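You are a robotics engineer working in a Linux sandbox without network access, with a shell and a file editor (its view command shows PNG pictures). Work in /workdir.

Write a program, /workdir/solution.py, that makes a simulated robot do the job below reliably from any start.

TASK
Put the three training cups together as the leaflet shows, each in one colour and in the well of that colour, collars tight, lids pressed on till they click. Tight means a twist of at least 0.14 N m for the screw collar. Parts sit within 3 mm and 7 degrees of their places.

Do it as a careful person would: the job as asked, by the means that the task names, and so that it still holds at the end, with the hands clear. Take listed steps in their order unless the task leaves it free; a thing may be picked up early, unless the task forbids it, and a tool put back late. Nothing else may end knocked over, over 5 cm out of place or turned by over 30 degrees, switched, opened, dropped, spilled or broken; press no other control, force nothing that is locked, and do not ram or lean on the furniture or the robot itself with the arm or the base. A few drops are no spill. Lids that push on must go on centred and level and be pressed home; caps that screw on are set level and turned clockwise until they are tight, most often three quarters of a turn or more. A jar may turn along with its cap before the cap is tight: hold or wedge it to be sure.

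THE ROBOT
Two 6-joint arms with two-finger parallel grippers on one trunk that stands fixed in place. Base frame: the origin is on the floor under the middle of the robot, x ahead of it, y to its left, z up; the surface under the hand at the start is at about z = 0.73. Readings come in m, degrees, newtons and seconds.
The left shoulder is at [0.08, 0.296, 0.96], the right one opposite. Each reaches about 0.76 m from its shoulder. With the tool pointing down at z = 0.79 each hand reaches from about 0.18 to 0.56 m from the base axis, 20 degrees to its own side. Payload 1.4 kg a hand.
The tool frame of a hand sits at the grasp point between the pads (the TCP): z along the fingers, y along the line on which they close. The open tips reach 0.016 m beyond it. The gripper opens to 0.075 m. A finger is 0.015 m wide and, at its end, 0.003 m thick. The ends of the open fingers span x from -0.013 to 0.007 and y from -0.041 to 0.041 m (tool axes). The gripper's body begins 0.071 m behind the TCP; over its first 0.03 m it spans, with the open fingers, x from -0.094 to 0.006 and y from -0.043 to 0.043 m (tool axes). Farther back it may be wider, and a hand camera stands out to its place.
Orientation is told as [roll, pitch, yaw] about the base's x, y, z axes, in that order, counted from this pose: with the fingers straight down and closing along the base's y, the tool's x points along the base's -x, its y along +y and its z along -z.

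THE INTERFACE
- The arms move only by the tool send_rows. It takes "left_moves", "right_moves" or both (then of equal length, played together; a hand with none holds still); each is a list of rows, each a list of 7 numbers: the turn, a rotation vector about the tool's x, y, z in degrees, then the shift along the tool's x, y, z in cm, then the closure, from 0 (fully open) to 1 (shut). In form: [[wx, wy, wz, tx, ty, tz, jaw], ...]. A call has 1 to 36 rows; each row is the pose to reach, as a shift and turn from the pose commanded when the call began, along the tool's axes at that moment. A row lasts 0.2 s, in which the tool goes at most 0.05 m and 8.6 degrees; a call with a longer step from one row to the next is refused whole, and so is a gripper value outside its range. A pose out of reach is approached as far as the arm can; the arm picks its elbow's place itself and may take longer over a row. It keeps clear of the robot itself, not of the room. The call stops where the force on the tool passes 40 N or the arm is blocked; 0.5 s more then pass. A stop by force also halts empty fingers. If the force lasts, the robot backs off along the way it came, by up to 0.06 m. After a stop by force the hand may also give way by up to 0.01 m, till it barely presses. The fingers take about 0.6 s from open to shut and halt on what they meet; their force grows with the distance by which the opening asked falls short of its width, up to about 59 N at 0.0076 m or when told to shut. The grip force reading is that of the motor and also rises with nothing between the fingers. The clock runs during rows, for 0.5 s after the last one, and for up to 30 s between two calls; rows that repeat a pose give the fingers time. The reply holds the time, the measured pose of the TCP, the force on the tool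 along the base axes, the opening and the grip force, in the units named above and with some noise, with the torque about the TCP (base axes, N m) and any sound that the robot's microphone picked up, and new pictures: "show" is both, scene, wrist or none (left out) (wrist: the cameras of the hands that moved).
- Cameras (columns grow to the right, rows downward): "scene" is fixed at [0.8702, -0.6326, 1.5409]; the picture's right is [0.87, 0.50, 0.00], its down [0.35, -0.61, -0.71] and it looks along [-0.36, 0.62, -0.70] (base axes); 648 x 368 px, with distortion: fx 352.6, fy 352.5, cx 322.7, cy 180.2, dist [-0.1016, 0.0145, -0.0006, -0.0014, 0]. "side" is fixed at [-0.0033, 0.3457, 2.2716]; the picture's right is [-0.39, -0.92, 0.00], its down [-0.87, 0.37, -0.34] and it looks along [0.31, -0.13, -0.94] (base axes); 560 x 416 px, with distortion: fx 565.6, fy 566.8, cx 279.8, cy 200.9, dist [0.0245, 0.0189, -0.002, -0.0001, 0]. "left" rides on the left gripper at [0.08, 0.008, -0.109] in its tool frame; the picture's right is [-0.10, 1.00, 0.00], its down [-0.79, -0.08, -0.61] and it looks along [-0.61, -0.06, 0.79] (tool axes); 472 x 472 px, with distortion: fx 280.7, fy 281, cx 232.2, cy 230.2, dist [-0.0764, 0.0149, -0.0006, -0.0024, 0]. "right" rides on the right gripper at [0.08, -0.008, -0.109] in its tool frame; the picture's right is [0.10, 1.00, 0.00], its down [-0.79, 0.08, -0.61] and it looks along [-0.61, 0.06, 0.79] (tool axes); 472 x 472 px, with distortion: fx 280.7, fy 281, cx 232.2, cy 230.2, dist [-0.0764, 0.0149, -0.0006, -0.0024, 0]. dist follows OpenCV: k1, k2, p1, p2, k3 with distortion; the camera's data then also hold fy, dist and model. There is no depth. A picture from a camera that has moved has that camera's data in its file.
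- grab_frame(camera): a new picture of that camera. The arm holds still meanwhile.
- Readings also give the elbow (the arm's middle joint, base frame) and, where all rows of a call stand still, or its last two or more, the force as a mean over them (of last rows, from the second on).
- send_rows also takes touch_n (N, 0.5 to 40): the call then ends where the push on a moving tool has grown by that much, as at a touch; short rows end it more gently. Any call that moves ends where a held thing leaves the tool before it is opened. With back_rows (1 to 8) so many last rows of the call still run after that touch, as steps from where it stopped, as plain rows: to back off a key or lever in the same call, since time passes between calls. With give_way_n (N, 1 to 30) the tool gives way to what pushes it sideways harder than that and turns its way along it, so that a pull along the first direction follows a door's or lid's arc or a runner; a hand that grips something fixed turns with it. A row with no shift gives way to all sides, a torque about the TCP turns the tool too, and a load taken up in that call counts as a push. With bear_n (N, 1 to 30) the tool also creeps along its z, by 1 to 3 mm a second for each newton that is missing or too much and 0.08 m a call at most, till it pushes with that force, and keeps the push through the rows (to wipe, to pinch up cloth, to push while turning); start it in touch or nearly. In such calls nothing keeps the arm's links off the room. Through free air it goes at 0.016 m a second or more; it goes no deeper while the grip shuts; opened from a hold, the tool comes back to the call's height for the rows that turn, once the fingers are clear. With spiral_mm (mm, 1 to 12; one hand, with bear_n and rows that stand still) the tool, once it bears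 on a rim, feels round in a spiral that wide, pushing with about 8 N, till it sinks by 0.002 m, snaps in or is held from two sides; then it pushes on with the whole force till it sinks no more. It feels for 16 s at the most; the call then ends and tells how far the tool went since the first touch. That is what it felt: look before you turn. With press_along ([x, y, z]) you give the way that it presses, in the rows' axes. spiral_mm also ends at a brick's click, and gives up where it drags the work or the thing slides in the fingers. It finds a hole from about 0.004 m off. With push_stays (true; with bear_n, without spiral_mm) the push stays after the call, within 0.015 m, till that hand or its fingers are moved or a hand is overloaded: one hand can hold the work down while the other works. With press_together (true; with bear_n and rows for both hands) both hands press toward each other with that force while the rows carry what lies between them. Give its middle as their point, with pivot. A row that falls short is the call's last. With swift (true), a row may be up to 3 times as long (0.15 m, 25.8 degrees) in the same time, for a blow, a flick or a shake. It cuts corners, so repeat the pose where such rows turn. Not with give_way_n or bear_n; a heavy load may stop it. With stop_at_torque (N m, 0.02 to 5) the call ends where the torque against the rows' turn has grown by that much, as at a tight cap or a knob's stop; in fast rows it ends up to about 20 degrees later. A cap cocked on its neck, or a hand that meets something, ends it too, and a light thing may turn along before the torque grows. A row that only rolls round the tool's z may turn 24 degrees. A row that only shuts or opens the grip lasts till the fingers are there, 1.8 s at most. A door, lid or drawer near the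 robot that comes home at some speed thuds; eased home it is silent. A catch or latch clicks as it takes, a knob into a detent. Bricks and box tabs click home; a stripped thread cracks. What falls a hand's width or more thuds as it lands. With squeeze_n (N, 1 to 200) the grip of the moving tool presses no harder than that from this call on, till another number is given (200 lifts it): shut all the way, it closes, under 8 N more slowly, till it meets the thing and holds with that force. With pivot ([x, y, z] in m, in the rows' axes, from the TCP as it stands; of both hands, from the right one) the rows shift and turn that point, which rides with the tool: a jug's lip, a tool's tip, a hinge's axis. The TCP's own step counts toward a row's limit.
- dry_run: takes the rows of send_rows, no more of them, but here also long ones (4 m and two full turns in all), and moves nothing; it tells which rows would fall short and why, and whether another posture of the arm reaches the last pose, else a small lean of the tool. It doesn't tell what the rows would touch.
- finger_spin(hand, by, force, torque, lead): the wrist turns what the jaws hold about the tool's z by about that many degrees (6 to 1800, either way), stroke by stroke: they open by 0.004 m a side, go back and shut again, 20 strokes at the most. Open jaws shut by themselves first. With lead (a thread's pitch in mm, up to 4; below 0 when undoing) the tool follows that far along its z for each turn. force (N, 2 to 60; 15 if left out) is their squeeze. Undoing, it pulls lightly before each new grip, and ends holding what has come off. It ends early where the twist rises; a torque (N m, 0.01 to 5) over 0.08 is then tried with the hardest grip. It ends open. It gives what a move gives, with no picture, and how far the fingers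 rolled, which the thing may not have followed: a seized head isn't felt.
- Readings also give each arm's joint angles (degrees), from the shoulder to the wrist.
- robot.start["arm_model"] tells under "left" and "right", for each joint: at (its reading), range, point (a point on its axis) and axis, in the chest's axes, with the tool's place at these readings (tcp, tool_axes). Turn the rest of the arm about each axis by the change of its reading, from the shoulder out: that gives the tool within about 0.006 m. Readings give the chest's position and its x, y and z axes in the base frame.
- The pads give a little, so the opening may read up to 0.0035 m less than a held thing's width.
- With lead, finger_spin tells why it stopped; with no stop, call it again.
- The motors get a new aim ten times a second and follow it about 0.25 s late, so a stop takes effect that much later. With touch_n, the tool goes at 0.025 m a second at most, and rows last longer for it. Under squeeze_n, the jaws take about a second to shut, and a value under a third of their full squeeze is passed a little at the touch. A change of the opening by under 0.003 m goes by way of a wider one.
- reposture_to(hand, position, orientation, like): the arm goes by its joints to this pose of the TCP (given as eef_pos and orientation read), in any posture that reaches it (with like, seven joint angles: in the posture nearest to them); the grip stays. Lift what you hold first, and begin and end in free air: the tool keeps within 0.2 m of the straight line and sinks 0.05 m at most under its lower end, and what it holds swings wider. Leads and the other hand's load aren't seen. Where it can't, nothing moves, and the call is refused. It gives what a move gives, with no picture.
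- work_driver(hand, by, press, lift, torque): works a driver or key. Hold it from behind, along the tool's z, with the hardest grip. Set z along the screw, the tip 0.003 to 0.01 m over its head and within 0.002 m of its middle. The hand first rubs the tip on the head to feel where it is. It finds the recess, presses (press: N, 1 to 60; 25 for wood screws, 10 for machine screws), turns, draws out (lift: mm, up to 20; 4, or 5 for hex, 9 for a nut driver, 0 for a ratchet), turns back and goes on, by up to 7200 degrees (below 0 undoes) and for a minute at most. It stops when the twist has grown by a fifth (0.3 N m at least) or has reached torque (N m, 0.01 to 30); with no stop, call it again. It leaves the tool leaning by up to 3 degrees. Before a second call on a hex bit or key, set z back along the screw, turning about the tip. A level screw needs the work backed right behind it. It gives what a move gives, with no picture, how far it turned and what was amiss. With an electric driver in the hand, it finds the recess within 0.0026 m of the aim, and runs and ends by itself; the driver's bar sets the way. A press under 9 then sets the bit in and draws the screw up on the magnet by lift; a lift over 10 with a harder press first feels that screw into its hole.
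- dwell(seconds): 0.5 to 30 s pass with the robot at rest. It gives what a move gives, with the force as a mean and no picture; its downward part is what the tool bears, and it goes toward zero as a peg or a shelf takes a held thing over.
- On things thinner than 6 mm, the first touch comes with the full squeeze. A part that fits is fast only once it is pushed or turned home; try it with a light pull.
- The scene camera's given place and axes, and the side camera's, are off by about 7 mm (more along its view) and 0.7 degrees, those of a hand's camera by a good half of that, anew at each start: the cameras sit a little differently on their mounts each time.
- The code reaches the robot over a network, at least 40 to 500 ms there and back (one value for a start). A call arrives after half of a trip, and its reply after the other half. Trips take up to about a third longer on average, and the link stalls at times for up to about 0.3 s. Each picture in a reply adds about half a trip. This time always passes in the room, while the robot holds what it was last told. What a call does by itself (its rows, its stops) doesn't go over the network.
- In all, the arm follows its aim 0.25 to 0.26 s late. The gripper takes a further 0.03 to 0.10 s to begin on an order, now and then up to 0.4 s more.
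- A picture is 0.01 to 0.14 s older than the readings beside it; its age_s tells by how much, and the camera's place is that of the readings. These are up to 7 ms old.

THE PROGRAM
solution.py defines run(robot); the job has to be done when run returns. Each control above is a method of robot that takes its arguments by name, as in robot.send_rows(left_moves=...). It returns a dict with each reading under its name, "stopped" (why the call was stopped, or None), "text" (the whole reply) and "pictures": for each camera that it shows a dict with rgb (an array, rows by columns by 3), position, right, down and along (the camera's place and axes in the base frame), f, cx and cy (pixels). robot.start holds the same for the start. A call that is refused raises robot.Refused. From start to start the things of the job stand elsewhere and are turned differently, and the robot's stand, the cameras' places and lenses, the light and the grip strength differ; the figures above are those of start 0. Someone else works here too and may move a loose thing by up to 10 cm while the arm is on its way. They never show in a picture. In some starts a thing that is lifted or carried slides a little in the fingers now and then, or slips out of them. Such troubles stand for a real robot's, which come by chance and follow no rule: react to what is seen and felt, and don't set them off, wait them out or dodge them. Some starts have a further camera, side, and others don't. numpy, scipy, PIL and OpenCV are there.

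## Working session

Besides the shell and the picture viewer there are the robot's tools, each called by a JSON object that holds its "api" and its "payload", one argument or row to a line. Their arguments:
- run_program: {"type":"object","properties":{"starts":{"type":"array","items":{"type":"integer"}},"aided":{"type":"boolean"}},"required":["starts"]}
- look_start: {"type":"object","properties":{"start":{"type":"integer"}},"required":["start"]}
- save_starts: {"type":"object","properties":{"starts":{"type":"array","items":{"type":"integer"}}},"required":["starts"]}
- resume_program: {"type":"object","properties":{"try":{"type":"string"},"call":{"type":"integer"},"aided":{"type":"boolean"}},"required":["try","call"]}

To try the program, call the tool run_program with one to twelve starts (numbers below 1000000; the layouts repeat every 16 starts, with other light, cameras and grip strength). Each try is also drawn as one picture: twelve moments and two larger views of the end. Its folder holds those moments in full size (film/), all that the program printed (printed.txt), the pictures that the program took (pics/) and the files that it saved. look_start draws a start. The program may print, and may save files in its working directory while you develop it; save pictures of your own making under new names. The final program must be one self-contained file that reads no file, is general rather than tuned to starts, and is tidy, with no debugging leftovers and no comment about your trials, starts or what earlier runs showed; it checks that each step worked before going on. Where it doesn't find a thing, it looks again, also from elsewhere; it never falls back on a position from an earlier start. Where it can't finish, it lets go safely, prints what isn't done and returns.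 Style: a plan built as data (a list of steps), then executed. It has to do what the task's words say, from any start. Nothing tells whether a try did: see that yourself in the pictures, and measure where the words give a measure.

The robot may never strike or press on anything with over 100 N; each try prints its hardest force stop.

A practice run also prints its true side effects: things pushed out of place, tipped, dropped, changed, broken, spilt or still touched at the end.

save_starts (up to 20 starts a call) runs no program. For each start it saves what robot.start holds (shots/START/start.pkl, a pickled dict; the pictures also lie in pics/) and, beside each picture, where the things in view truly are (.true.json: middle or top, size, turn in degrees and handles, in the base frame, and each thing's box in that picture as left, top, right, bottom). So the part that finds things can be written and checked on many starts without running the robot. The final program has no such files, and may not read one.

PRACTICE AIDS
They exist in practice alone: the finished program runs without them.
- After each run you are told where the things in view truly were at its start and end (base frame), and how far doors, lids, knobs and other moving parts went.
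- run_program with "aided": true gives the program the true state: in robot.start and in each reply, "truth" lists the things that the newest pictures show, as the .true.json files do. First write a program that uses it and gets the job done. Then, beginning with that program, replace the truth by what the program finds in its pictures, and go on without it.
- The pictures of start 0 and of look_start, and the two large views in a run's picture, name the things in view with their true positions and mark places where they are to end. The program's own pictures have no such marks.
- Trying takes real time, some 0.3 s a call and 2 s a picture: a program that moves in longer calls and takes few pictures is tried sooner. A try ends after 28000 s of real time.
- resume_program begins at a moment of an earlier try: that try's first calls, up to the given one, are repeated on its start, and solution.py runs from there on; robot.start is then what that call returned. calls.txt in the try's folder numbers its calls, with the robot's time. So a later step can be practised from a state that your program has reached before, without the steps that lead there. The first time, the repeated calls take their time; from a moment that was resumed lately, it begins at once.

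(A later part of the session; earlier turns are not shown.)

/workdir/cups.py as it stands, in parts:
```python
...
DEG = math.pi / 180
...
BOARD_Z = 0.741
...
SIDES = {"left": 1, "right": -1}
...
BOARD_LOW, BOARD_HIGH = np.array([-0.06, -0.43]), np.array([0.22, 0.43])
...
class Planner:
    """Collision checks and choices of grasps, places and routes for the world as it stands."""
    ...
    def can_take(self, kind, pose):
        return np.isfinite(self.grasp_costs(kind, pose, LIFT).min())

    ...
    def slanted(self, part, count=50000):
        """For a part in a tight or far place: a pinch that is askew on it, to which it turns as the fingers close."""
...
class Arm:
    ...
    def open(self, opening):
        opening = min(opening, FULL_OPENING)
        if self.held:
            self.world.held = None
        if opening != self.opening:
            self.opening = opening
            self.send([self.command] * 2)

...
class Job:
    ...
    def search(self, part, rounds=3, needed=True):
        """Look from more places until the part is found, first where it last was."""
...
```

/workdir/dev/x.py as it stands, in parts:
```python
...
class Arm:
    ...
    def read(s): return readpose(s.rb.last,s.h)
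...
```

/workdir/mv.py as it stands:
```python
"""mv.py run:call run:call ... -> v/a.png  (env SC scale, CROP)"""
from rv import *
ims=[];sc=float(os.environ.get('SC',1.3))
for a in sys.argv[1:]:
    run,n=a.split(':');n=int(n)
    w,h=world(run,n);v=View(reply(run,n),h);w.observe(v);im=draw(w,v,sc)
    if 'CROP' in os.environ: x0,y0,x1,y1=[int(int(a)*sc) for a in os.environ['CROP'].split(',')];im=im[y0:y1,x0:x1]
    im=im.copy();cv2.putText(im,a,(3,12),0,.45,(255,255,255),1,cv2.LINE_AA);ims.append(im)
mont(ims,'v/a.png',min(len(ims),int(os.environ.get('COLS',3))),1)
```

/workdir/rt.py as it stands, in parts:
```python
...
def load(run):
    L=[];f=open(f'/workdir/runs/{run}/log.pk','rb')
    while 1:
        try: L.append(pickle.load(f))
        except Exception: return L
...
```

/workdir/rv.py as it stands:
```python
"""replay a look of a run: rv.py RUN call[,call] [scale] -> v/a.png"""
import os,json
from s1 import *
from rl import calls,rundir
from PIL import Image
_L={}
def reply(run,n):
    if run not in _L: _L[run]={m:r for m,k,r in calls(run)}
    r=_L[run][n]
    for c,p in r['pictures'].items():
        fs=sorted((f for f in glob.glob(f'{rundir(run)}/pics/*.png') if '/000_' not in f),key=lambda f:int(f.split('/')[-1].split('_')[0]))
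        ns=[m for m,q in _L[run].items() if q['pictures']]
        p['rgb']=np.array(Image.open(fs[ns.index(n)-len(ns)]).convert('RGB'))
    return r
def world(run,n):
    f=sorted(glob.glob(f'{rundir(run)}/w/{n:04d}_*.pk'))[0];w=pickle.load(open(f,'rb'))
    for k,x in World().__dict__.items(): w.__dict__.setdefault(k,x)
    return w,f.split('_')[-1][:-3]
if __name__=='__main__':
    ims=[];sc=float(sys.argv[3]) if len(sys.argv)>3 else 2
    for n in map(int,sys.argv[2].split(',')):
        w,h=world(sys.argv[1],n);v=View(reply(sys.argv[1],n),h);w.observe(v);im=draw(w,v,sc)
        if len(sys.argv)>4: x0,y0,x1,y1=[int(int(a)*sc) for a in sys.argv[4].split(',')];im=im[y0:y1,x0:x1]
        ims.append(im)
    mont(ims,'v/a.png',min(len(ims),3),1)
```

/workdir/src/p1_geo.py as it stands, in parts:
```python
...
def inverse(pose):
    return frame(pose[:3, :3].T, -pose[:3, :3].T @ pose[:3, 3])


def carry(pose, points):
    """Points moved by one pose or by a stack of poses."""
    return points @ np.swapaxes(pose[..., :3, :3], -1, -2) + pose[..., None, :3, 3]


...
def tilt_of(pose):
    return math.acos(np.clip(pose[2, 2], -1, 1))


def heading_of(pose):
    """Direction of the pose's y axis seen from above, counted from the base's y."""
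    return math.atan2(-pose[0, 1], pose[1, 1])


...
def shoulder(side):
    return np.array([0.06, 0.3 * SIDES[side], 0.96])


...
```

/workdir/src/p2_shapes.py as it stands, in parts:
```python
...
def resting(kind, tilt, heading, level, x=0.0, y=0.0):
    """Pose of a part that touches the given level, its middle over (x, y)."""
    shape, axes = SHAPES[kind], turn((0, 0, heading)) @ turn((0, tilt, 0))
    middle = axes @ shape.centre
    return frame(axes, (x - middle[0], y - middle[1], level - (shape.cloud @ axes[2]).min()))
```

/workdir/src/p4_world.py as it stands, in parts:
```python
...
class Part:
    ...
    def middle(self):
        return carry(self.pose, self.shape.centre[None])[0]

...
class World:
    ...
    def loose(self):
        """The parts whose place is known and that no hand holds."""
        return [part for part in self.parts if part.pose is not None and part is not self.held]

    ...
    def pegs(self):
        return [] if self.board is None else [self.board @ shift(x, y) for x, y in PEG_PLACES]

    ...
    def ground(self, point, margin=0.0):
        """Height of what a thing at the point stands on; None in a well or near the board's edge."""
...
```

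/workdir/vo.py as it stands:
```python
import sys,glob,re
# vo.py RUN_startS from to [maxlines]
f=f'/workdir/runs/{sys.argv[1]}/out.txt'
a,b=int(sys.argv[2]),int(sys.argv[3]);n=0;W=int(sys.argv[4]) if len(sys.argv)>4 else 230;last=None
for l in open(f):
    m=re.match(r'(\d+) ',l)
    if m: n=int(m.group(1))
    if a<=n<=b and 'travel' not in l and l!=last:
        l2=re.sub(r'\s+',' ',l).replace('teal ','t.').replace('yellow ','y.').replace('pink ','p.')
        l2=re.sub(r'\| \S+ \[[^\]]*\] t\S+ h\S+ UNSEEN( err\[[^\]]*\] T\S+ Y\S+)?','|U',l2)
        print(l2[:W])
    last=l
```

```bash
cd /workdir; python3 vo.py 026_start38 215 228 200 | grep -v creep; grep -n "spout" runs/026_start38/out.txt | sed -n 1,200p | awk '$1+0>0' | grep -E "\+spout|-spout|~spout" | cut -c1-100; echo; python3 vo.py 026_start47 452 466 200 | grep -v creep;  grep -E "[-+~]pink collar" runs/026_start47/out.txt | cut -c1-100; python3 vo.py 026_start47 24 24 160 | grep collar
```

```text
215 615s look r | spout [452.7 -62.9 840.6] t0.3 h-46 q0.76/105 err[-4.4 -3.9 0.6] T0 Y-7.0 | y.cup [452.6 -63.1 748.4] t0.1 h-47 q0.81/36 err[-3.5 -3.1 0.4] T0 Y-53.0 
215 615s ===== 10 put a spout on the p.cup real 839 cpu 47 
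218 620s look r | spout LOST |U 
220 624s look r | spout LOST |U 
222 627s look r +spout | spout [705.9 -138.4 717.1] t18.8 h-16 q0.72/100 err[16.7 14.4 -15.9] T8 Y-147.0 |U 
222 627s NOPLAN spout [705.9 -138.4 717.1] t18.8 h-16 q0.72/100 err[16.7 14.4 -15.9] T8 Y-147.0 
222 627s PRINT put a spout on the p.cup: there is no way to take the spout from where it lies 
223 639s NOPLAN spout [705.9 -138.4 717.1] t18.8 h-16 q0.72/100 err[16.7 14.4 -15.9] T8 Y-147.0 
223 639s PRINT put a spout on the p.cup: there is no way to take the spout from where it lies 
224 650s NOPLAN spout [705.9 -138.4 717.1] t18.8 h-16 q0.72/100 err[16.7 14.4 -15.9] T8 Y-147.0 
224 650s PRINT put a spout on the p.cup: there is no way to take the spout from where it lies 
225 661s ===== 10 put a spout on the p.cup real 914 cpu 75 
225 661s NOPLAN spout [705.9 -138.4 717.1] t18.8 h-16 q0.72/100 err[16.7 14.4 -15.9] T8 Y-147.0 
225 661s PRINT put a spout on the p.cup: there is no way to take the spout from where it lies 
226 673s NOPLAN spout [705.9 -138.4 717.1] t18.8 h-16 q0.72/100 err[16.7 14.4 -15.9] T8 Y-147.0 
226 673s PRINT put a spout on the p.cup: there is no way to take the spout from where it lies 
227 681s NOPLAN spout [705.9 -138.4 717.1] t18.8 h-16 q0.72/100 err[16.7 14.4 -15.9] T8 Y-147.0 
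227 681s PRINT put a spout on the p.cup: there is no way to take the spout from where it lies 
228 693s ===== 11 set the collar on the t.cup real 965 cpu 99 
228 693s plan t t.collar [350.1 -435.5 729.8] t0.5 h-11 UNSEEN err[-6.0 -4.6 0.2] T0 Y110.0 r [346.0 -433.7 750.7] q[ 1 90 1] d0.257 lean20 b20 w52 c0.9 -> False 
8:11 21s   look l +holder +teal ring +pink ring +spout +yellow collar +pink collar | 
9:11 21s   look l +pink cup ~teal ring +yellow ring +spout -yellow collar ~pink collar | 
21:24 51s   look r ~spout | 
23:24 51s   look r +spout +yellow collar +yellow lid | 
243:222 627s   look r +spout | spout [705.9 -138.4 717.1] t18.8 h-16 q0.72/100 err[16.7 14.4 -15.9] 
317:319 946s   look l ~spout | teal collar [451.7 31.0 832.9] t0.1 h60 q0.72/68 err[-2.3 -3.9 0.4] T

453 1236s look l | y.collar [506.1 84.2 833.1] t0.5 h-92 q0.76/72 err[0.0 -4.8 0.6] T0 Y151.0 | y.ring [506.1 84.1 828.5] t0.8 h88 q0.80/104 err[0.4 -4.9 2.0] T0 Y-90.0 | y.cup [506.5 84.5 748.4] t0.5
454 1239s ===== 15 set the collar on the p.cup real 1828 cpu 104 
454 1239s NOPLAN p.collar [735.3 -299.3 739.8] t17.3 h-2 UNSEEN err[5.0 -12.2 0.7] T20 Y-142.0 
454 1239s plan s p.collar [735.3 -299.3 739.8] t17.3 h-2 UNSEEN err[5.0 -12.2 0.7] T20 Y-142.0 r [732.0 -298.4 759.2] q[ 8 97 2] d0.497 lean50 b68 w52 c2.2 -> False 
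458 1252s look r ~p.collar | p.collar [778.9 -347.0 730.1] t0.0 h-6 q0.78/110 err[0.9 -11.0 0.6] T0 Y-156.0 |U 
458 1252s NOPLAN p.collar [778.9 -347.0 730.1] t0.0 h-6 q0.78/110 err[0.9 -11.0 0.6] T0 Y-156.0 
458 1252s PRINT set the collar on the p.cup: there is no way to take the p.collar from where it lies 
460 1263s NOPLAN p.collar [778.9 -347.0 730.1] t0.0 h-6 q0.78/110 err[0.9 -11.0 0.6] T0 Y-156.0 
460 1263s PRINT set the collar on the p.cup: there is no way to take the p.collar from where it lies 
461 1274s NOPLAN p.collar [778.9 -347.0 730.1] t0.0 h-6 q0.78/110 err[0.9 -11.0 0.6] T0 Y-156.0 
461 1274s PRINT set the collar on the p.cup: there is no way to take the p.collar from where it lies 
462 1283s ===== 15 set the collar on the p.cup real 1884 cpu 129 
462 1283s NOPLAN p.collar [778.9 -347.0 730.1] t0.0 h-6 q0.78/110 err[0.9 -11.0 0.6] T0 Y-156.0 
462 1283s PRINT set the collar on the p.cup: there is no way to take the p.collar from where it lies 
463 1292s NOPLAN p.collar [778.9 -347.0 730.1] t0.0 h-6 q0.78/110 err[0.9 -11.0 0.6] T0 Y-156.0 
463 1292s PRINT set the collar on the p.cup: there is no way to take the p.collar from where it lies 
464 1302s NOPLAN p.collar [778.9 -347.0 730.1] t0.0 h-6 q0.78/110 err[0.9 -11.0 0.6] T0 Y-156.0 
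464 1302s PRINT set the collar on the p.cup: there is no way to take the p.collar from where it lies 
465 1312s ===== 17 set the lid on the t.cup real 1924 cpu 152 
465 1312s plan t t.lid [451.1 -361.4 735.7] t14.4 h-113 UNSEEN err[-3.9 -6.6 -0.4] T15 Y-26.0 r [442.1 -364.3 760.2] q[-55 91 18] d0.199 lean54 b55 w50 c1.6 -> False 
24 50s   look r +yellow collar +pink collar | 
458 1252s   look r ~pink collar | pink collar [778.9 -347.0 730.1] t0.0 h-6 q0.78/110 err[0.9 -11.0 
24 50s look r +y.collar +p.collar | 
24 50s t.collar [391.3 27.5 730.1] t0.1 h-8 UNSEEN err[-1.7 -3.5 0.6] T0 Y125.0 
24 50s y.collar [581.8 -245.2 741.0] t0.1 h-117 UNSEEN err[-3.2 -6.2 0.5] T0 Y150.0 
24 50s p.collar [726.8 -294.8 738.4] t22.8 h3 UNSEEN err[-2.4 -8.0 -1.1] T21 Y-142.0 
```

```bash
cd /workdir; cat rt.py; ls runs/026_start47 | head; sed -n 455,460p runs/026_start47/calls.txt | cut -c1-200; cat > s20.py <<'EOF'
import sys,glob,pickle,numpy as np,re
from rt import load
# moves of untouched parts between sightings
for d in sorted(glob.glob('runs/02[0-9]_start*')):
    run=d.split('/')[1]
    try: L=load(run)
    except Exception as e: continue
    out=open(d+'/out.txt').read().split('\n')
    plans=[(int(l.split()[0]),l) for l in out if re.match(r'\d+ \d+s  plan',l)]
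    for (n,l) in plans:
        m=re.match(r'\d+ \d+s  plan \w (.*?) \[(\S+) (\S+) (\S+)\]',l);name=m.group(1);p=np.array([float(m.group(i)) for i in (2,3,4)])
        nxt=next((x for x in out if re.match(r'\d+ \d+s   look',x) and int(x.split()[0])>n),None)
        if not nxt: continue
        m2=re.search(r'\| '+name+r' (LOST|\[(\S+) (\S+) (\S+)\])',nxt)
        if not m2: continue
        if m2.group(1)=='LOST' or 'UNSEEN' in nxt.split('|')[1]:
            later=next((x for x in out if re.match(r'\d+ \d+s  (plan \w|NOPLAN) '+name,x) and int(x.split()[0])>n),'')
            m3=re.search(r'\[(\S+) (\S+) (\S+)\]',later);q=np.array([float(m3.group(i)) for i in (1,2,3)]) if m3 else p*0
            print(run,n,name,'LOST',np.round(p),np.round(q-p));continue
        q=np.array([float(m2.group(i)) for i in (2,3,4)])
        if np.linalg.norm(q-p)>18: print(run,n,name,np.round(p),np.round(q-p))
EOF
python3 s20.py
```

```text
import sys,pickle,numpy as np
def load(run):
    L=[];f=open(f'/workdir/runs/{run}/log.pk','rb')
    while 1:
        try: L.append(pickle.load(f))
        except Exception: return L
for run in sys.argv[1:] if __name__=="__main__" else []:
    print('##',run);last={}
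    for n,k,r in load(run):
        for i,t in enumerate([t for t in r.get('truth',[]) if t['name']=='handle ring']):
            c=np.array(t['centre'])
            key=min(last,key=lambda q:np.linalg.norm(last[q][0]-c),default=None)
            if key is None or np.linalg.norm(last[key][0]-c)>.06: key=len(last);last[key]=(c,t['tilt'],n,r['time_s'],t['yaw']);continue
            c0,t0,n0,s0,y0=last[key]
            if c0[2]<.78 and t0<30 and abs(t['tilt']-t0)>=1 and c[2]<.775: print(key,n0,s0,c0,t0,y0,'->',n,r['time_s'],c,t['tilt'],t['yaw'],'L',r['left_eef_pos'],'R',r['right_eef_pos'])
            last[key]=(c,t['tilt'],n,r['time_s'],t['yaw'])
calls.txt
film
film.png
log.pk
out.txt
pics
printed.txt
solution.py
w
455 1245.3 s send_rows
456 1246.5 s send_rows
457 1250.9 s send_rows
458 1251.8 s send_rows
459 1261.1 s send_rows
460 1263.4 s send_rowsTraceback (most recent call last):
  File "/workdir/s20.py", line 11, in <module>
    m=re.match(r'\d+ \d+s  plan \w (.*?) \[(\S+) (\S+) (\S+)\]',l);name=m.group(1);p=np.array([float(m.group(i)) for i in (2,3,4)])
                                                                        ^^^^^^^
AttributeError: 'NoneType' object has no attribute 'group'
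```

```bash
cd /workdir; python3 vo.py 026_start42 150 305 175 | grep -v "creep \[" | cut -c1-175 | head -120
```

```text
152 418s look l | y.ring [507.6 137.0 828.3] t0.1 h90 q0.77/61 err[4.5 -2.0 1.8] T0 Y90.0 | y.cup [507.8 137.4 748.5] t0.3 h-1 q0.70/90 err[3.9 -1.8 0.5] T0 Y-34.0 
152 418s ===== 7 put the ring on the p.cup real 526 cpu 53 
152 418s plan t p.ring [339.9 434.3 756.5] t64.8 h-119 UNSEEN err[4.7 -1.3 1.1] T65 Y-119.0 l [393.7 422.2 754.1] q[ 44 118 35] d0.393 lean29 b50 w8 c6.8 -> False 
155 432s look l | p.ring [339.7 434.3 756.8] t64.9 h-119 q0.86/194 err[4.5 -1.4 1.4] T65 Y-119.0 |U 
157 439s closed 10.1 
159 442s look l | p.ring [334.5 430.8 784.8] t66.3 h-117 q0.83/167 err[4.4 -2.0 0.9] T67 Y-122.0 |U grip [2.2 -1.8 -0.9] [-1.4 -0.6 -2.6] w10.1 
159 442s placing l [457.5 52.8 813.3] q[ 55 140 -82] d0.451 lean51 
162 451s look l | p.ring [507.6 44.6 880.4] t13.7 h75 q0.81/143 err[3.9 -2.2 1.6] T14 Y74.0 |U grip [2.4 -2.0 -1.1] [-1.9 -0.9 -2.8] w10.1 
164 455s look l | p.ring [508.2 45.5 875.4] t11.4 h75 q0.82/143 err[4.1 -1.3 1.4] T12 Y73.0 |U grip [2.6 -2.2 -1.2] [-2.0 -0.9 -3.0] w10.1 
165 462s creep pace free [-2.2 7.8 -30.7] [-1.1 4.5 1.1] F [-3.1, -1.0, 7.5] 
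168 470s look l | p.ring [509.0 48.1 874.6] t10.6 h75 q0.80/144 err[4.1 -2.3 1.5] T11 Y74.0 |U grip [2.8 -2.3 -1.2] [-2.0 -1.0 -3.3] w10.2 
170 473s look l | p.ring [509.0 48.6 874.5] t11.0 h75 q0.80/144 err[4.1 -2.0 1.5] T12 Y74.0 |U grip [2.9 -2.4 -1.2] [-2.1 -1.0 -3.4] w10.2 
172 477s look l | p.ring [508.7 49.3 874.4] t11.2 h75 q0.78/145 err[3.9 -2.4 1.4] T12 Y74.0 |U grip [3.0 -2.4 -1.3] [-2.2 -1.0 -3.4] w10.2 
173 484s creep pace free [-1.9 6.4 -29.8] [-1.4 4.1 1.1] F [-3.6, 1.7, 5.5] 
176 492s look l | p.ring [510.3 50.4 873.4] t9.5 h75 q0.79/144 err[4.2 -1.5 0.3] T10 Y73.0 |U grip [2.8 -2.3 -2.3] [-2.8 -0.1 -3.1] w9.9 
178 495s look l | p.ring [510.8 51.7 873.4] t9.6 h75 q0.79/146 err[3.7 -2.3 1.2] T10 Y74.0 |U grip [2.8 -2.3 -2.6] [-3.0 0.3 -3.1] w9.9 
180 499s look l | p.ring [511.5 52.1 873.4] t9.7 h75 q0.79/146 err[3.3 -1.9 1.2] T11 Y74.0 |U grip [2.8 -2.3 -2.8] [-3.1 0.5 -3.2] w9.9 
181 506s creep pace free [-1.3 4.9 -31.3] [-1.5 4.0 0.7] F [-3.8, 0.9, 6.3] 
184 514s look l | p.ring [509.5 50.3 874.1] t11.1 h76 q0.79/144 err[3.5 -2.3 1.0] T12 Y75.0 |U grip [3.1 -2.6 -2.1] [-2.7 -0.0 -3.6] w9.8 
186 517s look l | p.ring [508.6 49.1 874.3] t11.2 h75 q0.79/146 err[3.7 -1.5 1.2] T12 Y74.0 |U grip [3.1 -2.6 -2.1] [-2.7 -0.2 -3.6] w9.8 
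188 521s look l | p.ring [508.5 48.6 874.3] t11.4 h75 q0.79/145 err[3.6 -2.1 1.3] T12 Y74.0 |U grip [3.1 -2.6 -2.2] [-2.8 -0.2 -3.5] w9.9 
189 528s creep pace free [-2.4 6.6 -28.3] [-1.5 4.4 0.9] F [-2.4, -1.3, 6.0] 
190 531s PRINT put the ring on the p.cup: the p.ring would not go on 
191 534s PRINT put aside p.ring 
191 534s placing l [302.3 100.0 752.5] q[ -4 108 -31] d0.245 lean26 
193 540s look l | p.ring [338.8 136.2 780.0] t64.7 h120 q0.76/165 err[4.0 0.1 0.5] T64 Y119.0 |U grip [2.7 -2.3 -2.9] [-3.3 0.3 -3.2] w9.8 
194 545s creep free [-5.4 3.9 -6.2] [0.8 1.9 -0.3] F [0.3, 0.9, 3.3] 
194 545s let go 
197 549s look l | p.ring [344.3 136.0 757.4] t69.4 h117 q0.81/191 err[3.0 0.2 1.8] T69 Y131.0 |U 
197 549s plan t p.ring [344.3 136.0 757.4] t69.4 h117 q0.81/191 err[3.0 0.2 1.8] T69 Y131.0 l [311.5 88.6 754.7] q[-34 94 -17] d0.187 lean40 b36 w8 c5.3 -> False 
200 555s look l -spout | p.ring [345.3 135.9 756.3] t69.0 h117 q0.79/186 err[4.0 0.2 0.5] T69 Y131.0 |U 
202 562s closed 7.5 
204 565s look l | p.ring [340.8 139.9 788.1] t70.6 h118 q0.76/179 err[3.4 0.4 -0.1] T71 Y123.0 |U grip [-0.5 -0.3 -2.7] [-3.2 -2.5 1.3] w7.5 
204 565s placing l [460.3 53.2 800.4] q[ 54 127 -65] d0.460 lean37 
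206 573s look l | p.ring [510.5 47.5 880.6] t13.2 h76 q0.86/169 err[3.6 -2.1 1.7] T14 Y75.0 |U grip [-0.3 -0.5 -2.9] [-3.4 -2.8 1.1] w7.5 
208 577s look l | p.ring [508.3 47.2 857.6] t12.1 h75 q0.84/159 err[4.2 -2.0 1.7] T12 Y75.0 |U grip [-0.2 -0.5 -2.9] [-3.4 -2.9 1.0] w7.5 
209 585s creep pace free [0.9 0.1 -0.0] [0.0 -0.1 -0.1] F [-0.1, 0.6, -0.3] 
210 588s creep pace free [0.9 0.5 -0.5] [-0.1 -0.1 -0.0] F [-0.8, 1.3, 0.0] 
210 588s let go 
213 593s look l +spout |U |U 
213 593s plan t p.ring [509.2 43.2 828.5] t0.0 h75 UNSEEN l [506.8 45.7 835.6] q[ 46 85 -15] d0.469 lean20 b20 w56 c0.4 -> False 
216 604s look l -p.ring | p.ring LOST |U 
218 610s look l | p.ring LOST |U 
220 615s look l | p.ring LOST |U 
222 620s look l ~t.lid | p.ring LOST |U 
224 627s look l ~t.lid | p.ring LOST |U 
227 637s look r +p.ring | p.ring [515.4 62.2 798.9] t5.3 h56 q0.68/50 err[5.4 9.3 0.5] T51 Y124.0 |U 
227 637s plan t p.ring [515.4 62.2 798.9] t5.3 h56 q0.68/50 err[5.4 9.3 0.5] T51 Y124.0 l [515.1 65.7 805.9] q[ 48 71 -68] d0.464 lean22 b25 w56 c1.9 -> False 
230 651s look l -p.ring | p.ring LOST |U 
232 659s look l | p.ring LOST |U 
234 665s look l | p.ring LOST |U 
236 670s look l | p.ring LOST |U 
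238 675s look l | p.ring LOST |U 
241 686s look r +p.ring | p.ring [515.5 59.6 797.9] t7.0 h57 q0.70/50 err[4.2 2.7 -0.5] T51 Y124.0 |U 
241 686s plan t p.ring [515.5 59.6 797.9] t7.0 h57 q0.70/50 err[4.2 2.7 -0.5] T51 Y124.0 l [515.5 63.8 804.5] q[ 49 66 -67] d0.466 lean27 b20 w56 c2.2 -> False 
244 699s look l -p.ring | p.ring LOST |U 
246 707s look l +p.ring | p.ring [516.3 72.6 791.4] t52.4 h104 q0.75/135 err[4.4 -0.8 2.5] T51 Y124.0 |U 
246 707s plan t p.ring [516.3 72.6 791.4] t52.4 h104 q0.75/135 err[4.4 -0.8 2.5] T51 Y124.0 l [514.0 72.2 798.0] q[ 35 103 102] d0.421 lean20 b60 w56 c6.6 -> False 
248 722s look l | p.ring [516.5 72.1 790.6] t51.7 h105 q0.78/55 err[4.5 -1.2 1.4] T51 Y124.0 |U 
250 730s closed 54.3 
252 733s look l |U |U grip [0.0 0.0 0.0] [0.0 0.0 0.0] w54.3 
252 733s placing l [504.1 39.8 831.9] q[ 21 146 59] d0.417 lean60 
254 739s look l | p.ring [509.3 46.9 873.0] t11.5 h74 q0.83/112 err[1.1 -4.0 2.0] T11 Y74.0 |U grip [-0.4 0.1 -0.1] [0.1 -0.7 0.6] w54.3 
256 743s look l | p.ring [507.8 45.5 858.0] t11.7 h75 q0.79/104 err[1.7 -3.4 1.0] T12 Y75.0 |U grip [-0.2 -0.1 -0.5] [-0.3 -0.7 0.5] w54.3 
257 751s creep pace free [1.0 -0.2 -0.4] [0.1 -0.2 0.1] F [-0.1, 1.5, -0.4] 
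258 754s creep pace free [0.5 -0.1 0.1] [0.1 -0.1 -0.1] F [-0.5, 0.3, -0.7] 
258 754s let go 
261 758s look l |U |U 
261 758s plan t p.ring [509.0 42.5 828.5] t0.0 h75 UNSEEN l [506.6 45.0 835.6] q[ 46 85 -15] d0.470 lean20 b20 w56 c0.4 -> False 
264 769s look l -p.ring | p.ring LOST |U 
266 774s look l | p.ring LOST |U 
268 779s look l | p.ring LOST |U 
270 783s look l | p.ring LOST |U 
272 788s look l +p.ring | p.ring [535.0 13.9 790.5] t15.0 h127 q0.74/86 err[6.6 -16.2 -7.1] T51 Y72.0 |U 
272 788s plan t p.ring [535.0 13.9 790.5] t15.0 h127 q0.74/86 err[6.6 -16.2 -7.1] T51 Y72.0 r [536.2 7.9 795.2] q[ 57 42 -67] d0.507 lean50 b35 w56 c4.4 -> False 
275 801s look r -p.ring | p.ring LOST |U 
277 808s look r +p.ring | p.ring [535.6 14.4 790.6] t50.8 h-69 q0.64/136 err[4.6 -3.3 1.1] T51 Y72.0 |U 
277 808s plan t p.ring [535.6 14.4 790.6] t50.8 h-69 q0.64/136 err[4.6 -3.3 1.1] T51 Y72.0 r [533.4 11.3 797.2] q[27 73 73] d0.457 lean31 b35 w56 c7.0 -> False 
279 822s look r |U |U 
279 822s PRINT put the ring on the p.cup: the p.ring does not come to sit 
282 831s look r +p.ring | p.ring [535.5 14.2 790.7] t50.9 h-72 q0.66/130 err[4.4 -3.5 1.3] T51 Y72.0 |U 
282 831s plan t p.ring [535.5 14.2 790.7] t50.9 h-72 q0.66/130 err[4.4 -3.5 1.3] T51 Y72.0 r [532.7 12.7 797.3] q[28 90 82] d0.450 lean26 b50 w56 c5.9 -> False 
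284 839s look r |U |U 
286 846s look r +p.ring | p.ring [530.7 10.9 795.7] t50.9 h-96 q0.62/134 err[3.6 -6.1 6.2] T51 Y72.0 |U 
286 846s plan t p.ring [530.7 10.9 795.7] t50.9 h-96 q0.62/134 err[3.6 -6.1 6.2] T51 Y72.0 r [526.8 7.4 801.3] q[-2 76 70] d0.397 lean43 b35 w56 c3.7 -> False 
288 855s look r | p.ring [533.1 13.6 792.3] t50.9 h-92 q0.91/111 err[3.5 -3.7 2.9] T51 Y72.0 |U 
294 873s PRINT put the ring on the p.cup: something is in the way of the right hand 
295 875s ===== 7 put the ring on the p.cup real 1238 cpu 151 
295 875s plan t p.ring [533.1 13.6 792.3] t50.9 h-92 q0.91/111 err[3.5 -5.7 2.9] T51 Y73.0 r [532.2 12.7 799.6] q[ 62 86 100] d0.504 lean10 b45 w56 c5.2 -> False 
297 880s look r | p.ring [535.2 16.7 791.4] t51.0 h-89 q0.88/90 err[3.9 -3.0 2.0] T51 Y73.0 |U 
304 903s PRINT put the ring on the p.cup: the right hand did not get the grip it meant to 
```

```bash
cd /workdir; python3 vo.py 026_start42 96 152 190 | grep -v "creep \[" | cut -c1-190 | head -40; cat > tt.py <<'EOF'
import sys,numpy as np
from rt import load
# tt.py run name from to [x y radius]: truth track
run,name,a,b=sys.argv[1:5];last={}
for n,k,r in load(run):
    if int(a)<=n<=int(b) and r.get('pictures'):
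        ts=[t for t in r.get('truth',[]) if name in t['name'] and (len(sys.argv)<6 or np.hypot(t['centre'][0]-float(sys.argv[5]),t['centre'][1]-float(sys.argv[6]))<float(sys.argv[7]))]
        s=' | '.join('%s T%s Y%s'%(np.round(t['centre'],3),t['tilt'],t['yaw']) for t in ts)
        if s!=last: print(n,s)
        last=s
EOF
python3 tt.py 026_start42 "training cup" 98 215 0.48 0.03 0.1
```

```text
98 262s look l | y.cup [508.9 137.6 748.5] t0.3 h-0 q0.71/137 err[4.0 -1.7 0.5] T0 Y-35.0 | holder [509.3 137.9 741.0] t0.0 h-0 q0.86/120 err[4.3 -2.1 0.5] T0 Y-90.0 
98 262s ===== 4 stand the p.cup in its well real 305 cpu 34 
98 262s plan t p.cup [407.8 320.8 729.9] t0.2 h-17 UNSEEN err[4.8 -1.0 -0.1] T0 Y67.0 l [405.1 321.2 797.2] q[15 88 -6] d0.296 lean20 b20 w52 c0.0 -> False 
101 268s look l | p.cup [407.9 320.8 730.0] t0.2 h-18 q0.78/166 err[5.0 -1.0 -0.0] T0 Y67.0 | holder [509.3 137.9 741.0] t0.0 h-0 q0.81/47 err[4.3 -2.1 0.5] T0 Y-90.0 
103 275s closed 51.5 
105 278s look l | p.cup [403.1 320.9 757.1] t1.2 h-21 q0.85/123 err[5.1 -1.1 0.1] T1 Y67.0 | holder [509.3 138.0 741.0] t0.0 h-0 q0.88/52 err[4.3 -2.0 0.5] T0 Y-90.0 grip [0.7 0.0 -0.6] [1.3
105 278s placing l [507.7 43.5 816.1] q[41 91 3] d0.463 lean20 
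107 285s look l | p.cup [513.4 42.6 803.2] t11.8 h-46 q0.78/124 err[4.0 -1.4 0.1] T12 Y43.0 | holder [509.2 138.0 741.0] t0.0 h-0 q0.77/54 err[4.2 -2.0 0.5] T0 Y-90.0 grip [0.8 -0.0 -0.7] [1
109 289s look l | p.cup [507.8 39.4 781.5] t11.8 h-46 q0.73/124 err[3.8 -1.6 0.4] T12 Y42.0 | holder [509.3 138.3 741.0] t0.0 h-0 q0.68/40 err[4.3 -1.7 0.5] T0 Y-90.0 grip [0.8 -0.0 -0.8] [1
110 298s creep pace free [0.4 -0.7 2.7] [-0.0 -0.1 0.0] F [2.7, -2.5, -0.2] 
111 301s creep pace free [-1.0 -0.2 -1.3] [-0.2 -0.1 0.1] F [-1.7, -0.1, -0.4] 
111 301s let go 
114 306s look l | p.cup [508.7 43.4 748.8] t0.6 h-42 q0.78/136 err[3.1 -1.0 0.7] T0 Y43.0 | holder [509.0 138.4 741.0] t0.0 h-0 q0.76/33 err[4.0 -1.6 0.5] T0 Y-90.0 
114 306s ===== 5 put the ring on the t.cup real 365 cpu 37 
114 306s plan t t.ring [274.1 46.7 755.6] t64.7 h-150 UNSEEN err[2.3 -1.3 0.2] T65 Y30.0 l [313.7 9.9 753.7] q[ 53 107 73] d0.417 lean19 b50 w8 c6.9 -> False 
116 316s !! stopped in row 6 (left hand): the held thing left the tool; the commanded pose is now the measured one 
116 316s PRINT put the ring on the t.cup: the left arm did not get through: stopped in row 6 (left hand): the held thing left the tool; the commanded pose is now the measured one 
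118 320s plan t t.ring [274.1 46.7 755.6] t64.7 h-150 UNSEEN err[2.3 -1.3 0.2] T65 Y30.0 l [313.7 9.9 753.7] q[ 53 107 73] d0.417 lean19 b50 w8 c6.9 -> False 
120 327s regain None 
122 331s look l | t.ring [273.9 47.1 755.7] t64.8 h-150 q0.86/198 err[2.2 -0.9 0.2] T65 Y30.0 | t.cup [510.5 233.8 748.5] t0.5 h-23 q0.56/33 err[4.7 -1.9 0.5] T0 Y137.0 
124 338s closed 9.8 
126 341s look l | t.ring [268.9 44.7 783.4] t65.3 h-145 q0.83/168 err[3.0 -1.2 0.2] T66 Y30.0 |U grip [3.2 -3.4 -2.2] [-1.9 0.8 -5.3] w9.8 
126 341s placing l [460.6 242.5 814.5] q[ 33 139 -93] d0.361 lean49 
128 349s look l | t.ring [510.4 234.0 876.5] t13.1 h75 q0.88/146 err[4.7 -0.6 0.6] T14 Y-107.0 | t.cup [511.1 233.9 748.4] t0.4 h-23 q0.76/107 err[5.2 -1.8 0.4] T0 Y137.0 grip [3.4 -3.5 -2.5
130 353s look l | t.ring [512.8 238.0 858.3] t12.4 h75 q0.88/143 err[4.9 -1.2 1.4] T13 Y-106.0 | t.cup [511.1 233.9 748.4] t0.4 h-23 q0.78/91 err[5.2 -1.8 0.4] T0 Y137.0 grip [3.5 -3.6 -2.6]
131 360s creep pace free [1.7 -0.4 1.3] [0.1 -0.1 0.0] F [0.2, 0.7, -0.9] 
132 364s creep pace free [1.1 -1.0 -0.6] [-0.3 0.3 -0.2] F [0.7, -0.8, 0.5] 
132 364s let go 
135 368s look l | t.ring [510.4 234.3 828.3] t0.2 h74 q0.89/105 err[4.3 -1.7 1.8] T0 Y-105.0 | t.cup [510.4 233.1 748.4] t0.4 h-23 q0.77/93 err[4.5 -2.6 0.4] T0 Y137.0 
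135 368s ===== 6 put the ring on the y.cup real 449 cpu 48 
135 368s plan t y.ring [616.6 451.1 796.5] t0.4 h122 UNSEEN err[6.7 -1.8 2.0] T0 Y123.0 l [612.5 449.8 802.9] q[31 91 2] d0.475 lean30 b30 w56 c0.5 -> False 
139 380s look l | y.ring [616.7 451.4 796.1] t0.4 h122 q0.85/196 err[6.8 -1.5 1.6] T0 Y123.0 |U 
141 387s closed 54.4 
143 390s look l | y.ring [612.4 450.5 818.6] t1.0 h122 q0.88/162 err[7.0 -1.6 3.1] T1 Y123.0 |U grip [-0.6 -0.1 -0.4] [0.5 -0.3 -0.1] w54.4 
143 390s placing l [503.1 139.5 833.3] q[20 93 4] d0.385 lean30 
145 397s look l | y.ring [511.3 144.6 877.1] t11.8 h90 q0.76/145 err[4.5 -2.5 1.1] T12 Y91.0 | y.cup [508.8 137.4 748.7] t0.2 h-0 q0.68/90 err[3.9 -1.7 0.7] T0 Y-35.0 grip [-0.5 -0.1 -0.5] [
147 402s look l | y.ring [509.6 140.8 858.3] t11.9 h90 q0.82/133 err[4.7 -2.2 1.3] T12 Y91.0 | y.cup [508.7 137.4 748.5] t0.2 h-0 q0.70/89 err[3.8 -1.7 0.5] T0 Y-35.0 grip [-0.6 -0.1 -0.4] [
148 410s creep pace free [3.2 -0.6 1.0] [-0.1 -0.3 -0.1] F [-1.0, 0.3, -2.1] 
149 413s creep pace free [0.5 -0.6 -1.1] [-0.0 -0.2 -0.0] F [-0.7, 0.4, 0.2] 
149 413s let go 
98 
107 [0.509 0.054 0.851] T12 Y43.0
109 [0.504 0.051 0.829] T12 Y42.0
114 [0.506 0.044 0.797] T0 Y43.0
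122 [0.49  0.042 0.804] T24 Y56.0
162 [0.489 0.043 0.804] T26 Y57.0
164 [0.488 0.045 0.804] T27 Y58.0
168 [0.489 0.046 0.804] T27 Y57.0
172 [0.489 0.046 0.803] T27 Y57.0
176 [0.489 0.047 0.804] T27 Y55.0
178 [0.489 0.047 0.803] T27 Y56.0
180 [0.489 0.047 0.803] T26 Y56.0
184 [0.489 0.046 0.803] T27 Y58.0
186 [0.489 0.046 0.803] T28 Y58.0
188 [0.489 0.045 0.804] T28 Y58.0
193 
```

```bash
cd /workdir; export OMP_NUM_THREADS=1; SC=1.0 python3 mv.py 026_start42:114 026_start42:152 026_start42:162 026_start42:168 026_start42:188 026_start42:206
```

```text
(no output)
```

View /workdir/v/a.png

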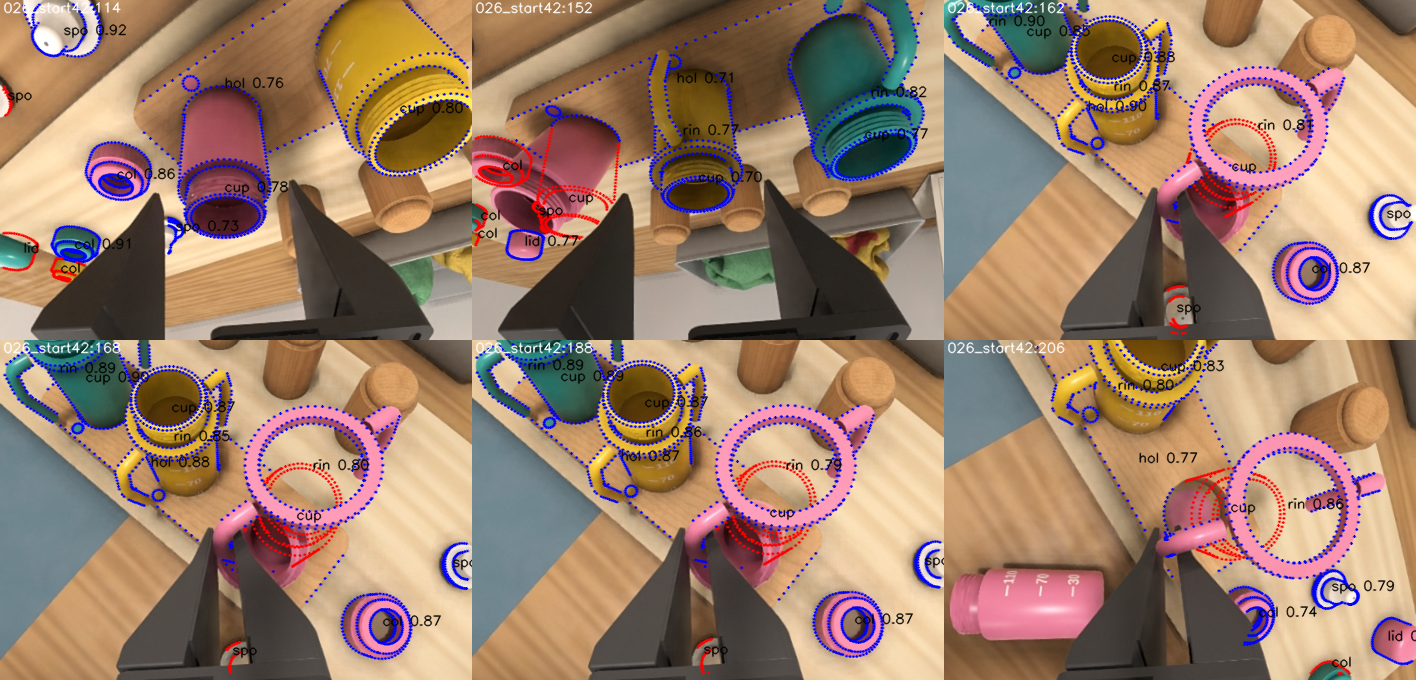

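```bash
cd /workdir; export OMP_NUM_THREADS=1; python3 - <<'EOF'
from rt import load
for n,k,r in load('026_start42'):
    if 112<=n<=117: print(n,r['left_eef_pos'],r['left_gripper_width'],r['left_grip_force'],r['left_contact_force'],len(k['left_moves']),round(k['left_moves'][-1][-1],2))
EOF
cat > s21.py <<'EOF'
import sys,glob,pickle,collections,os
from cups import *
for d in sorted(glob.glob('runs/02[46]_start*')):
    mx={}
    for f in sorted(glob.glob(d+'/w/0*.pk')):
        w=pickle.load(open(f,'rb'))
        for p in w.parts:
            if p.fitted and p.misses>mx.get(str(p)+str(p.index),(0,))[0]: mx[str(p)+str(p.index)]=(p.misses,os.path.basename(f)[:4])
    print(d[5:],{k:v for k,v in mx.items()})
EOF
python3 s21.py; sed -i 's/;name=m.group(1);p=np/\n        if not m: continue\n        name=m.group(1);p=np/' s20.py; python3 s20.py
```

```text
112 [0.5068, 0.0452, 0.8139] 0.0654 0.0 [-0.4, 0.6, 0.4] 2 0.13
113 [0.4918, 0.0523, 0.8548] 0.0654 0.1 [0.2, -0.6, 0.4] 8 0.13
114 [0.4922, 0.0531, 0.8547] 0.0654 0.1 [1.1, -0.9, -0.3] 1 0.13
115 [0.4901, 0.0538, 0.8554] 0.0389 10.2 [1.7, -0.5, 0.7] 2 0.68
116 [0.4279, 0.0269, 0.8616] 0.0265 0.1 [-0.2, 0.5, 0.0] 14 0.68
117 [0.429, 0.026, 0.8629] 0.0388 0.0 [-1.7, 0.3, -0.1] 2 0.49
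024_start1 {'pink collar12': (np.int64(2), '0732')}
024_start10 {'pink cup3': (np.int64(1), '0175')}
024_start11 {'spout9': (np.int64(1), '0720')}
024_start12 {}
024_start13 {'spout7': (np.int64(1), '0641')}
024_start14 {}
024_start15 {'spout7': (np.int64(1), '0685')}
024_start2 {}
024_start4 {'pink ring6': (np.int64(2), '0475')}
024_start5 {'spout8': (np.int64(1), '0521')}
024_start7 {'teal ring4': (np.int64(1), '0197'), 'spout9': (np.int64(1), '0604')}
024_start8 {'yellow ring5': (np.int64(4), '0498'), 'spout9': (np.int64(3), '0494'), 'pink ring6': (np.int64(1), '0695')}
026_start32 {}
026_start35 {}
026_start36 {}
026_start38 {}
026_start39 {'spout9': (np.int64(1), '0635')}
026_start40 {}
026_start41 {}
026_start42 {'pink cup3': (np.int64(139), '0831')}
026_start44 {'spout8': (np.int64(1), '0225')}
026_start45 {'spout7': (np.int64(1), '0567')}
026_start46 {}
026_start47 {}
024_start1 160 pink ring LOST [330. 330. 783.] [ 285. -508.  -31.]
024_start1 175 pink ring [ 615. -177.  752.] [-18.  16.  16.]
024_start1 209 pink ring [332. 330. 785.] [ -35. -108.  -28.]
024_start1 212 pink ring [332. 330. 785.] [ -35. -108.  -28.]
024_start1 216 pink ring [332. 330. 785.] [ -35. -108.  -28.]
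024_start1 220 pink ring [332. 330. 785.] [ -35. -108.  -28.]
024_start1 224 pink ring [332. 330. 785.] [ -35. -108.  -28.]
024_start1 252 pink ring [332. 330. 785.] [ -35. -108.  -28.]
024_start1 256 pink ring [332. 330. 785.] [ -35. -108.  -28.]
024_start1 323 spout LOST [744. 286. 759.] [-253. -488.  -18.]
024_start10 150 yellow ring [360. 354. 822.] [-46. -33. -66.]
024_start10 643 teal lid LOST [ 536. -328.  727.] [-6.  9.  9.]
024_start13 97 teal ring [ 597. -149.  796.] [-49.  14. -28.]
024_start13 131 yellow ring [604. 285. 796.] [  8.  50. -29.]
024_start13 258 spout [ 559. -335.  741.] [21. -1. -0.]
024_start14 201 pink ring LOST [ 291. -211.  784.] [ 54. -24. -25.]
024_start15 114 yellow ring [620. 366. 796.] [ 47.  20. -29.]
024_start15 154 yellow ring [361. 182. 821.] [-30.  50. -64.]
024_start2 135 spout [ 483. -284.  733.] [-47. -37.   8.]
024_start4 132 pink ring LOST [ 331. -362.  784.] [195. 341. -16.]
024_start4 350 yellow collar [ 533. -182.  741.] [-14. -54.  -0.]
024_start8 66 yellow cup LOST [509. 245. 741.] [-32.  44.   0.]
026_start32 106 yellow ring [575. 269. 796.] [ 48. -17. -29.]
026_start36 41 yellow cup [509. 412. 741.] [53. -5.  0.]
026_start38 196 spout LOST [ 689. -158.  733.] [-102. -351.    4.]
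026_start42 213 pink ring LOST [509.  43. 828.] [  6.  19. -30.]
026_start42 227 pink ring LOST [515.  62. 799.] [ 0. -3. -1.]
026_start42 241 pink ring LOST [516.  60. 798.] [ 1. 13. -6.]
026_start42 261 pink ring LOST [509.  42. 828.] [ 26. -29. -38.]
026_start42 272 pink ring LOST [535.  14. 790.] [1. 0. 0.]
026_start42 277 pink ring LOST [536.  14. 791.] [-0. -0.  0.]
026_start42 282 pink ring LOST [536.  14. 791.] [-5. -3.  5.]
026_start42 306 pink ring LOST [535.  17. 791.] [-17.   8.  -0.]
026_start42 371 pink ring [509.  43. 828.] [-23.   3. -22.]
026_start42 409 pink ring LOST [509.  44. 828.] [-24.   1. -22.]
026_start42 465 spout LOST [415.  -8. 730.] [-11. -93.   0.]
026_start44 86 pink cup LOST [504. 407. 728.] [11.  3. 12.]
026_start44 237 teal collar [ 549. -409.  736.] [  7. -21.  -6.]
026_start46 106 teal ring [ 355. -121.  786.] [ 7. 32. -2.]
026_start46 180 spout LOST [ 460. -193.  741.] [  58. -130.    0.]
026_start46 448 pink collar [ 641. -136.  741.] [-50. -28.  -0.]
026_start47 137 yellow ring [621. 366. 796.] [ 46.  23. -27.]
026_start47 454 pink collar [ 735. -299.  740.] [ 44. -48. -10.]
```

```bash
cd /workdir; export OMP_NUM_THREADS=1; cat > s22.py <<'EOF'
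import sys
src=open('s18.py').read().split("if len(sys.argv)>2")[0];exec(src)
if len(sys.argv)>2: exec(sys.argv[2])
rng=np.random.default_rng(1);tot=bad=0
for s in sys.argv[1].split(','):
    f=sorted(glob.glob(f'runs/02[1-4]_start{s}/w/step01_*.pk'))[-1]
    w=pickle.load(open(f,'rb'))[2];w.__dict__.setdefault('workplace',Part('board',None,16,w.holder.pose))
    out=[]
    for p in w.parts[1:]:
        if p.pose is None: continue
        old=p.pose
        for a in np.arange(0,360,60)+rng.uniform(0,60):
            xy=old[:2,3]+0.055*np.array([math.cos(a*DEG),math.sin(a*DEG)])
            R=min(np.linalg.norm(xy-shoulder(h)[:2]) for h in SIDES)
            if any(np.linalg.norm(o.middle[:2]-xy)<0.06 for o in w.loose() if o is not p) or any(np.linalg.norm(g[:2,3]-xy)<0.06 for g in w.pegs()): continue
            tot+=1
            if R<0.6: continue
            g=w.ground(np.r_[xy,0])
            t=0 if p.kind!='ring' or tilt_of(old)<.4 else 65*DEG
            pl_xy=carry(inverse(w.board),np.r_[xy,0][None])[0,:2];ins=min((pl_xy-BOARD_LOW).min(),(BOARD_HIGH-pl_xy).min())
            if ins>-0.024: g=BOARD_Z
            p.pose=resting(p.kind,t,heading_of(old),g,*xy)
            pl=Planner(w,p)
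            if pl.can_take(p.kind,p.pose): continue
            try: pl.slanted(p,6000);out.append('s:%s %.3f'%(p.kind,R))
            except Trouble: bad+=1;out.append('NO:%s%s %.3f z%.0f'%(p.kind,'L'*(t>0),R,(g-.73)*1000))
        p.pose=old
    print(s,*out,flush=True)
print(bad,tot)
EOF
time (python3 s22.py 0,1,2,3,4,5,6,7 > o1.txt 2>&1 &  python3 s22.py 8,9,10,11,12,13,14,15 > o2.txt 2>&1; wait); cat o1.txt o2.txt
```

```text
0 NO:ring 0.687 z0 s:collar 0.677 s:collar 0.656 s:collar 0.673
1 s:ring 0.700
2 s:lid 0.691
3 NO:collar 0.686 z0 NO:collar 0.697 z0
4 NO:ringL 0.712 z0 NO:ringL 0.717 z0 NO:lid 0.629 z11
5
6 NO:spout 0.696 z0 NO:spout 0.691 z0 s:collar 0.680
7 s:ring 0.676 NO:lid 0.690 z0 NO:lid 0.690 z0
10 554
8 NO:collar 0.685 z0 s:collar 0.657 NO:collar 0.696 z0 NO:collar 0.685 z0 s:collar 0.674
9 s:ring 0.694 s:ring 0.626
10 s:ring 0.702 s:ring 0.688
11 NO:collar 0.715 z0 s:collar 0.693 s:collar 0.686
12 s:ring 0.667 s:ring 0.674 NO:ring 0.696 z0 NO:spout 0.747 z0 s:spout 0.697 s:spout 0.658 NO:spout 0.712 z0
13 NO:lid 0.708 z0 NO:lid 0.631 z11 NO:lid 0.678 z0
14 NO:ring 0.755 z0 NO:ring 0.725 z0 s:ring 0.718 s:spout 0.718 s:spout 0.725 NO:collar 0.753 z0 NO:collar 0.721 z11 NO:collar 0.734 z0
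15 NO:collar 0.723 z0 NO:collar 0.691 z0 NO:collar 0.703 z0 NO:lid 0.703 z0 s:lid 0.656 NO:lid 0.704 z0
20 544
real	0m21.172s
user	0m32.047s
sys	0m1.042s
```

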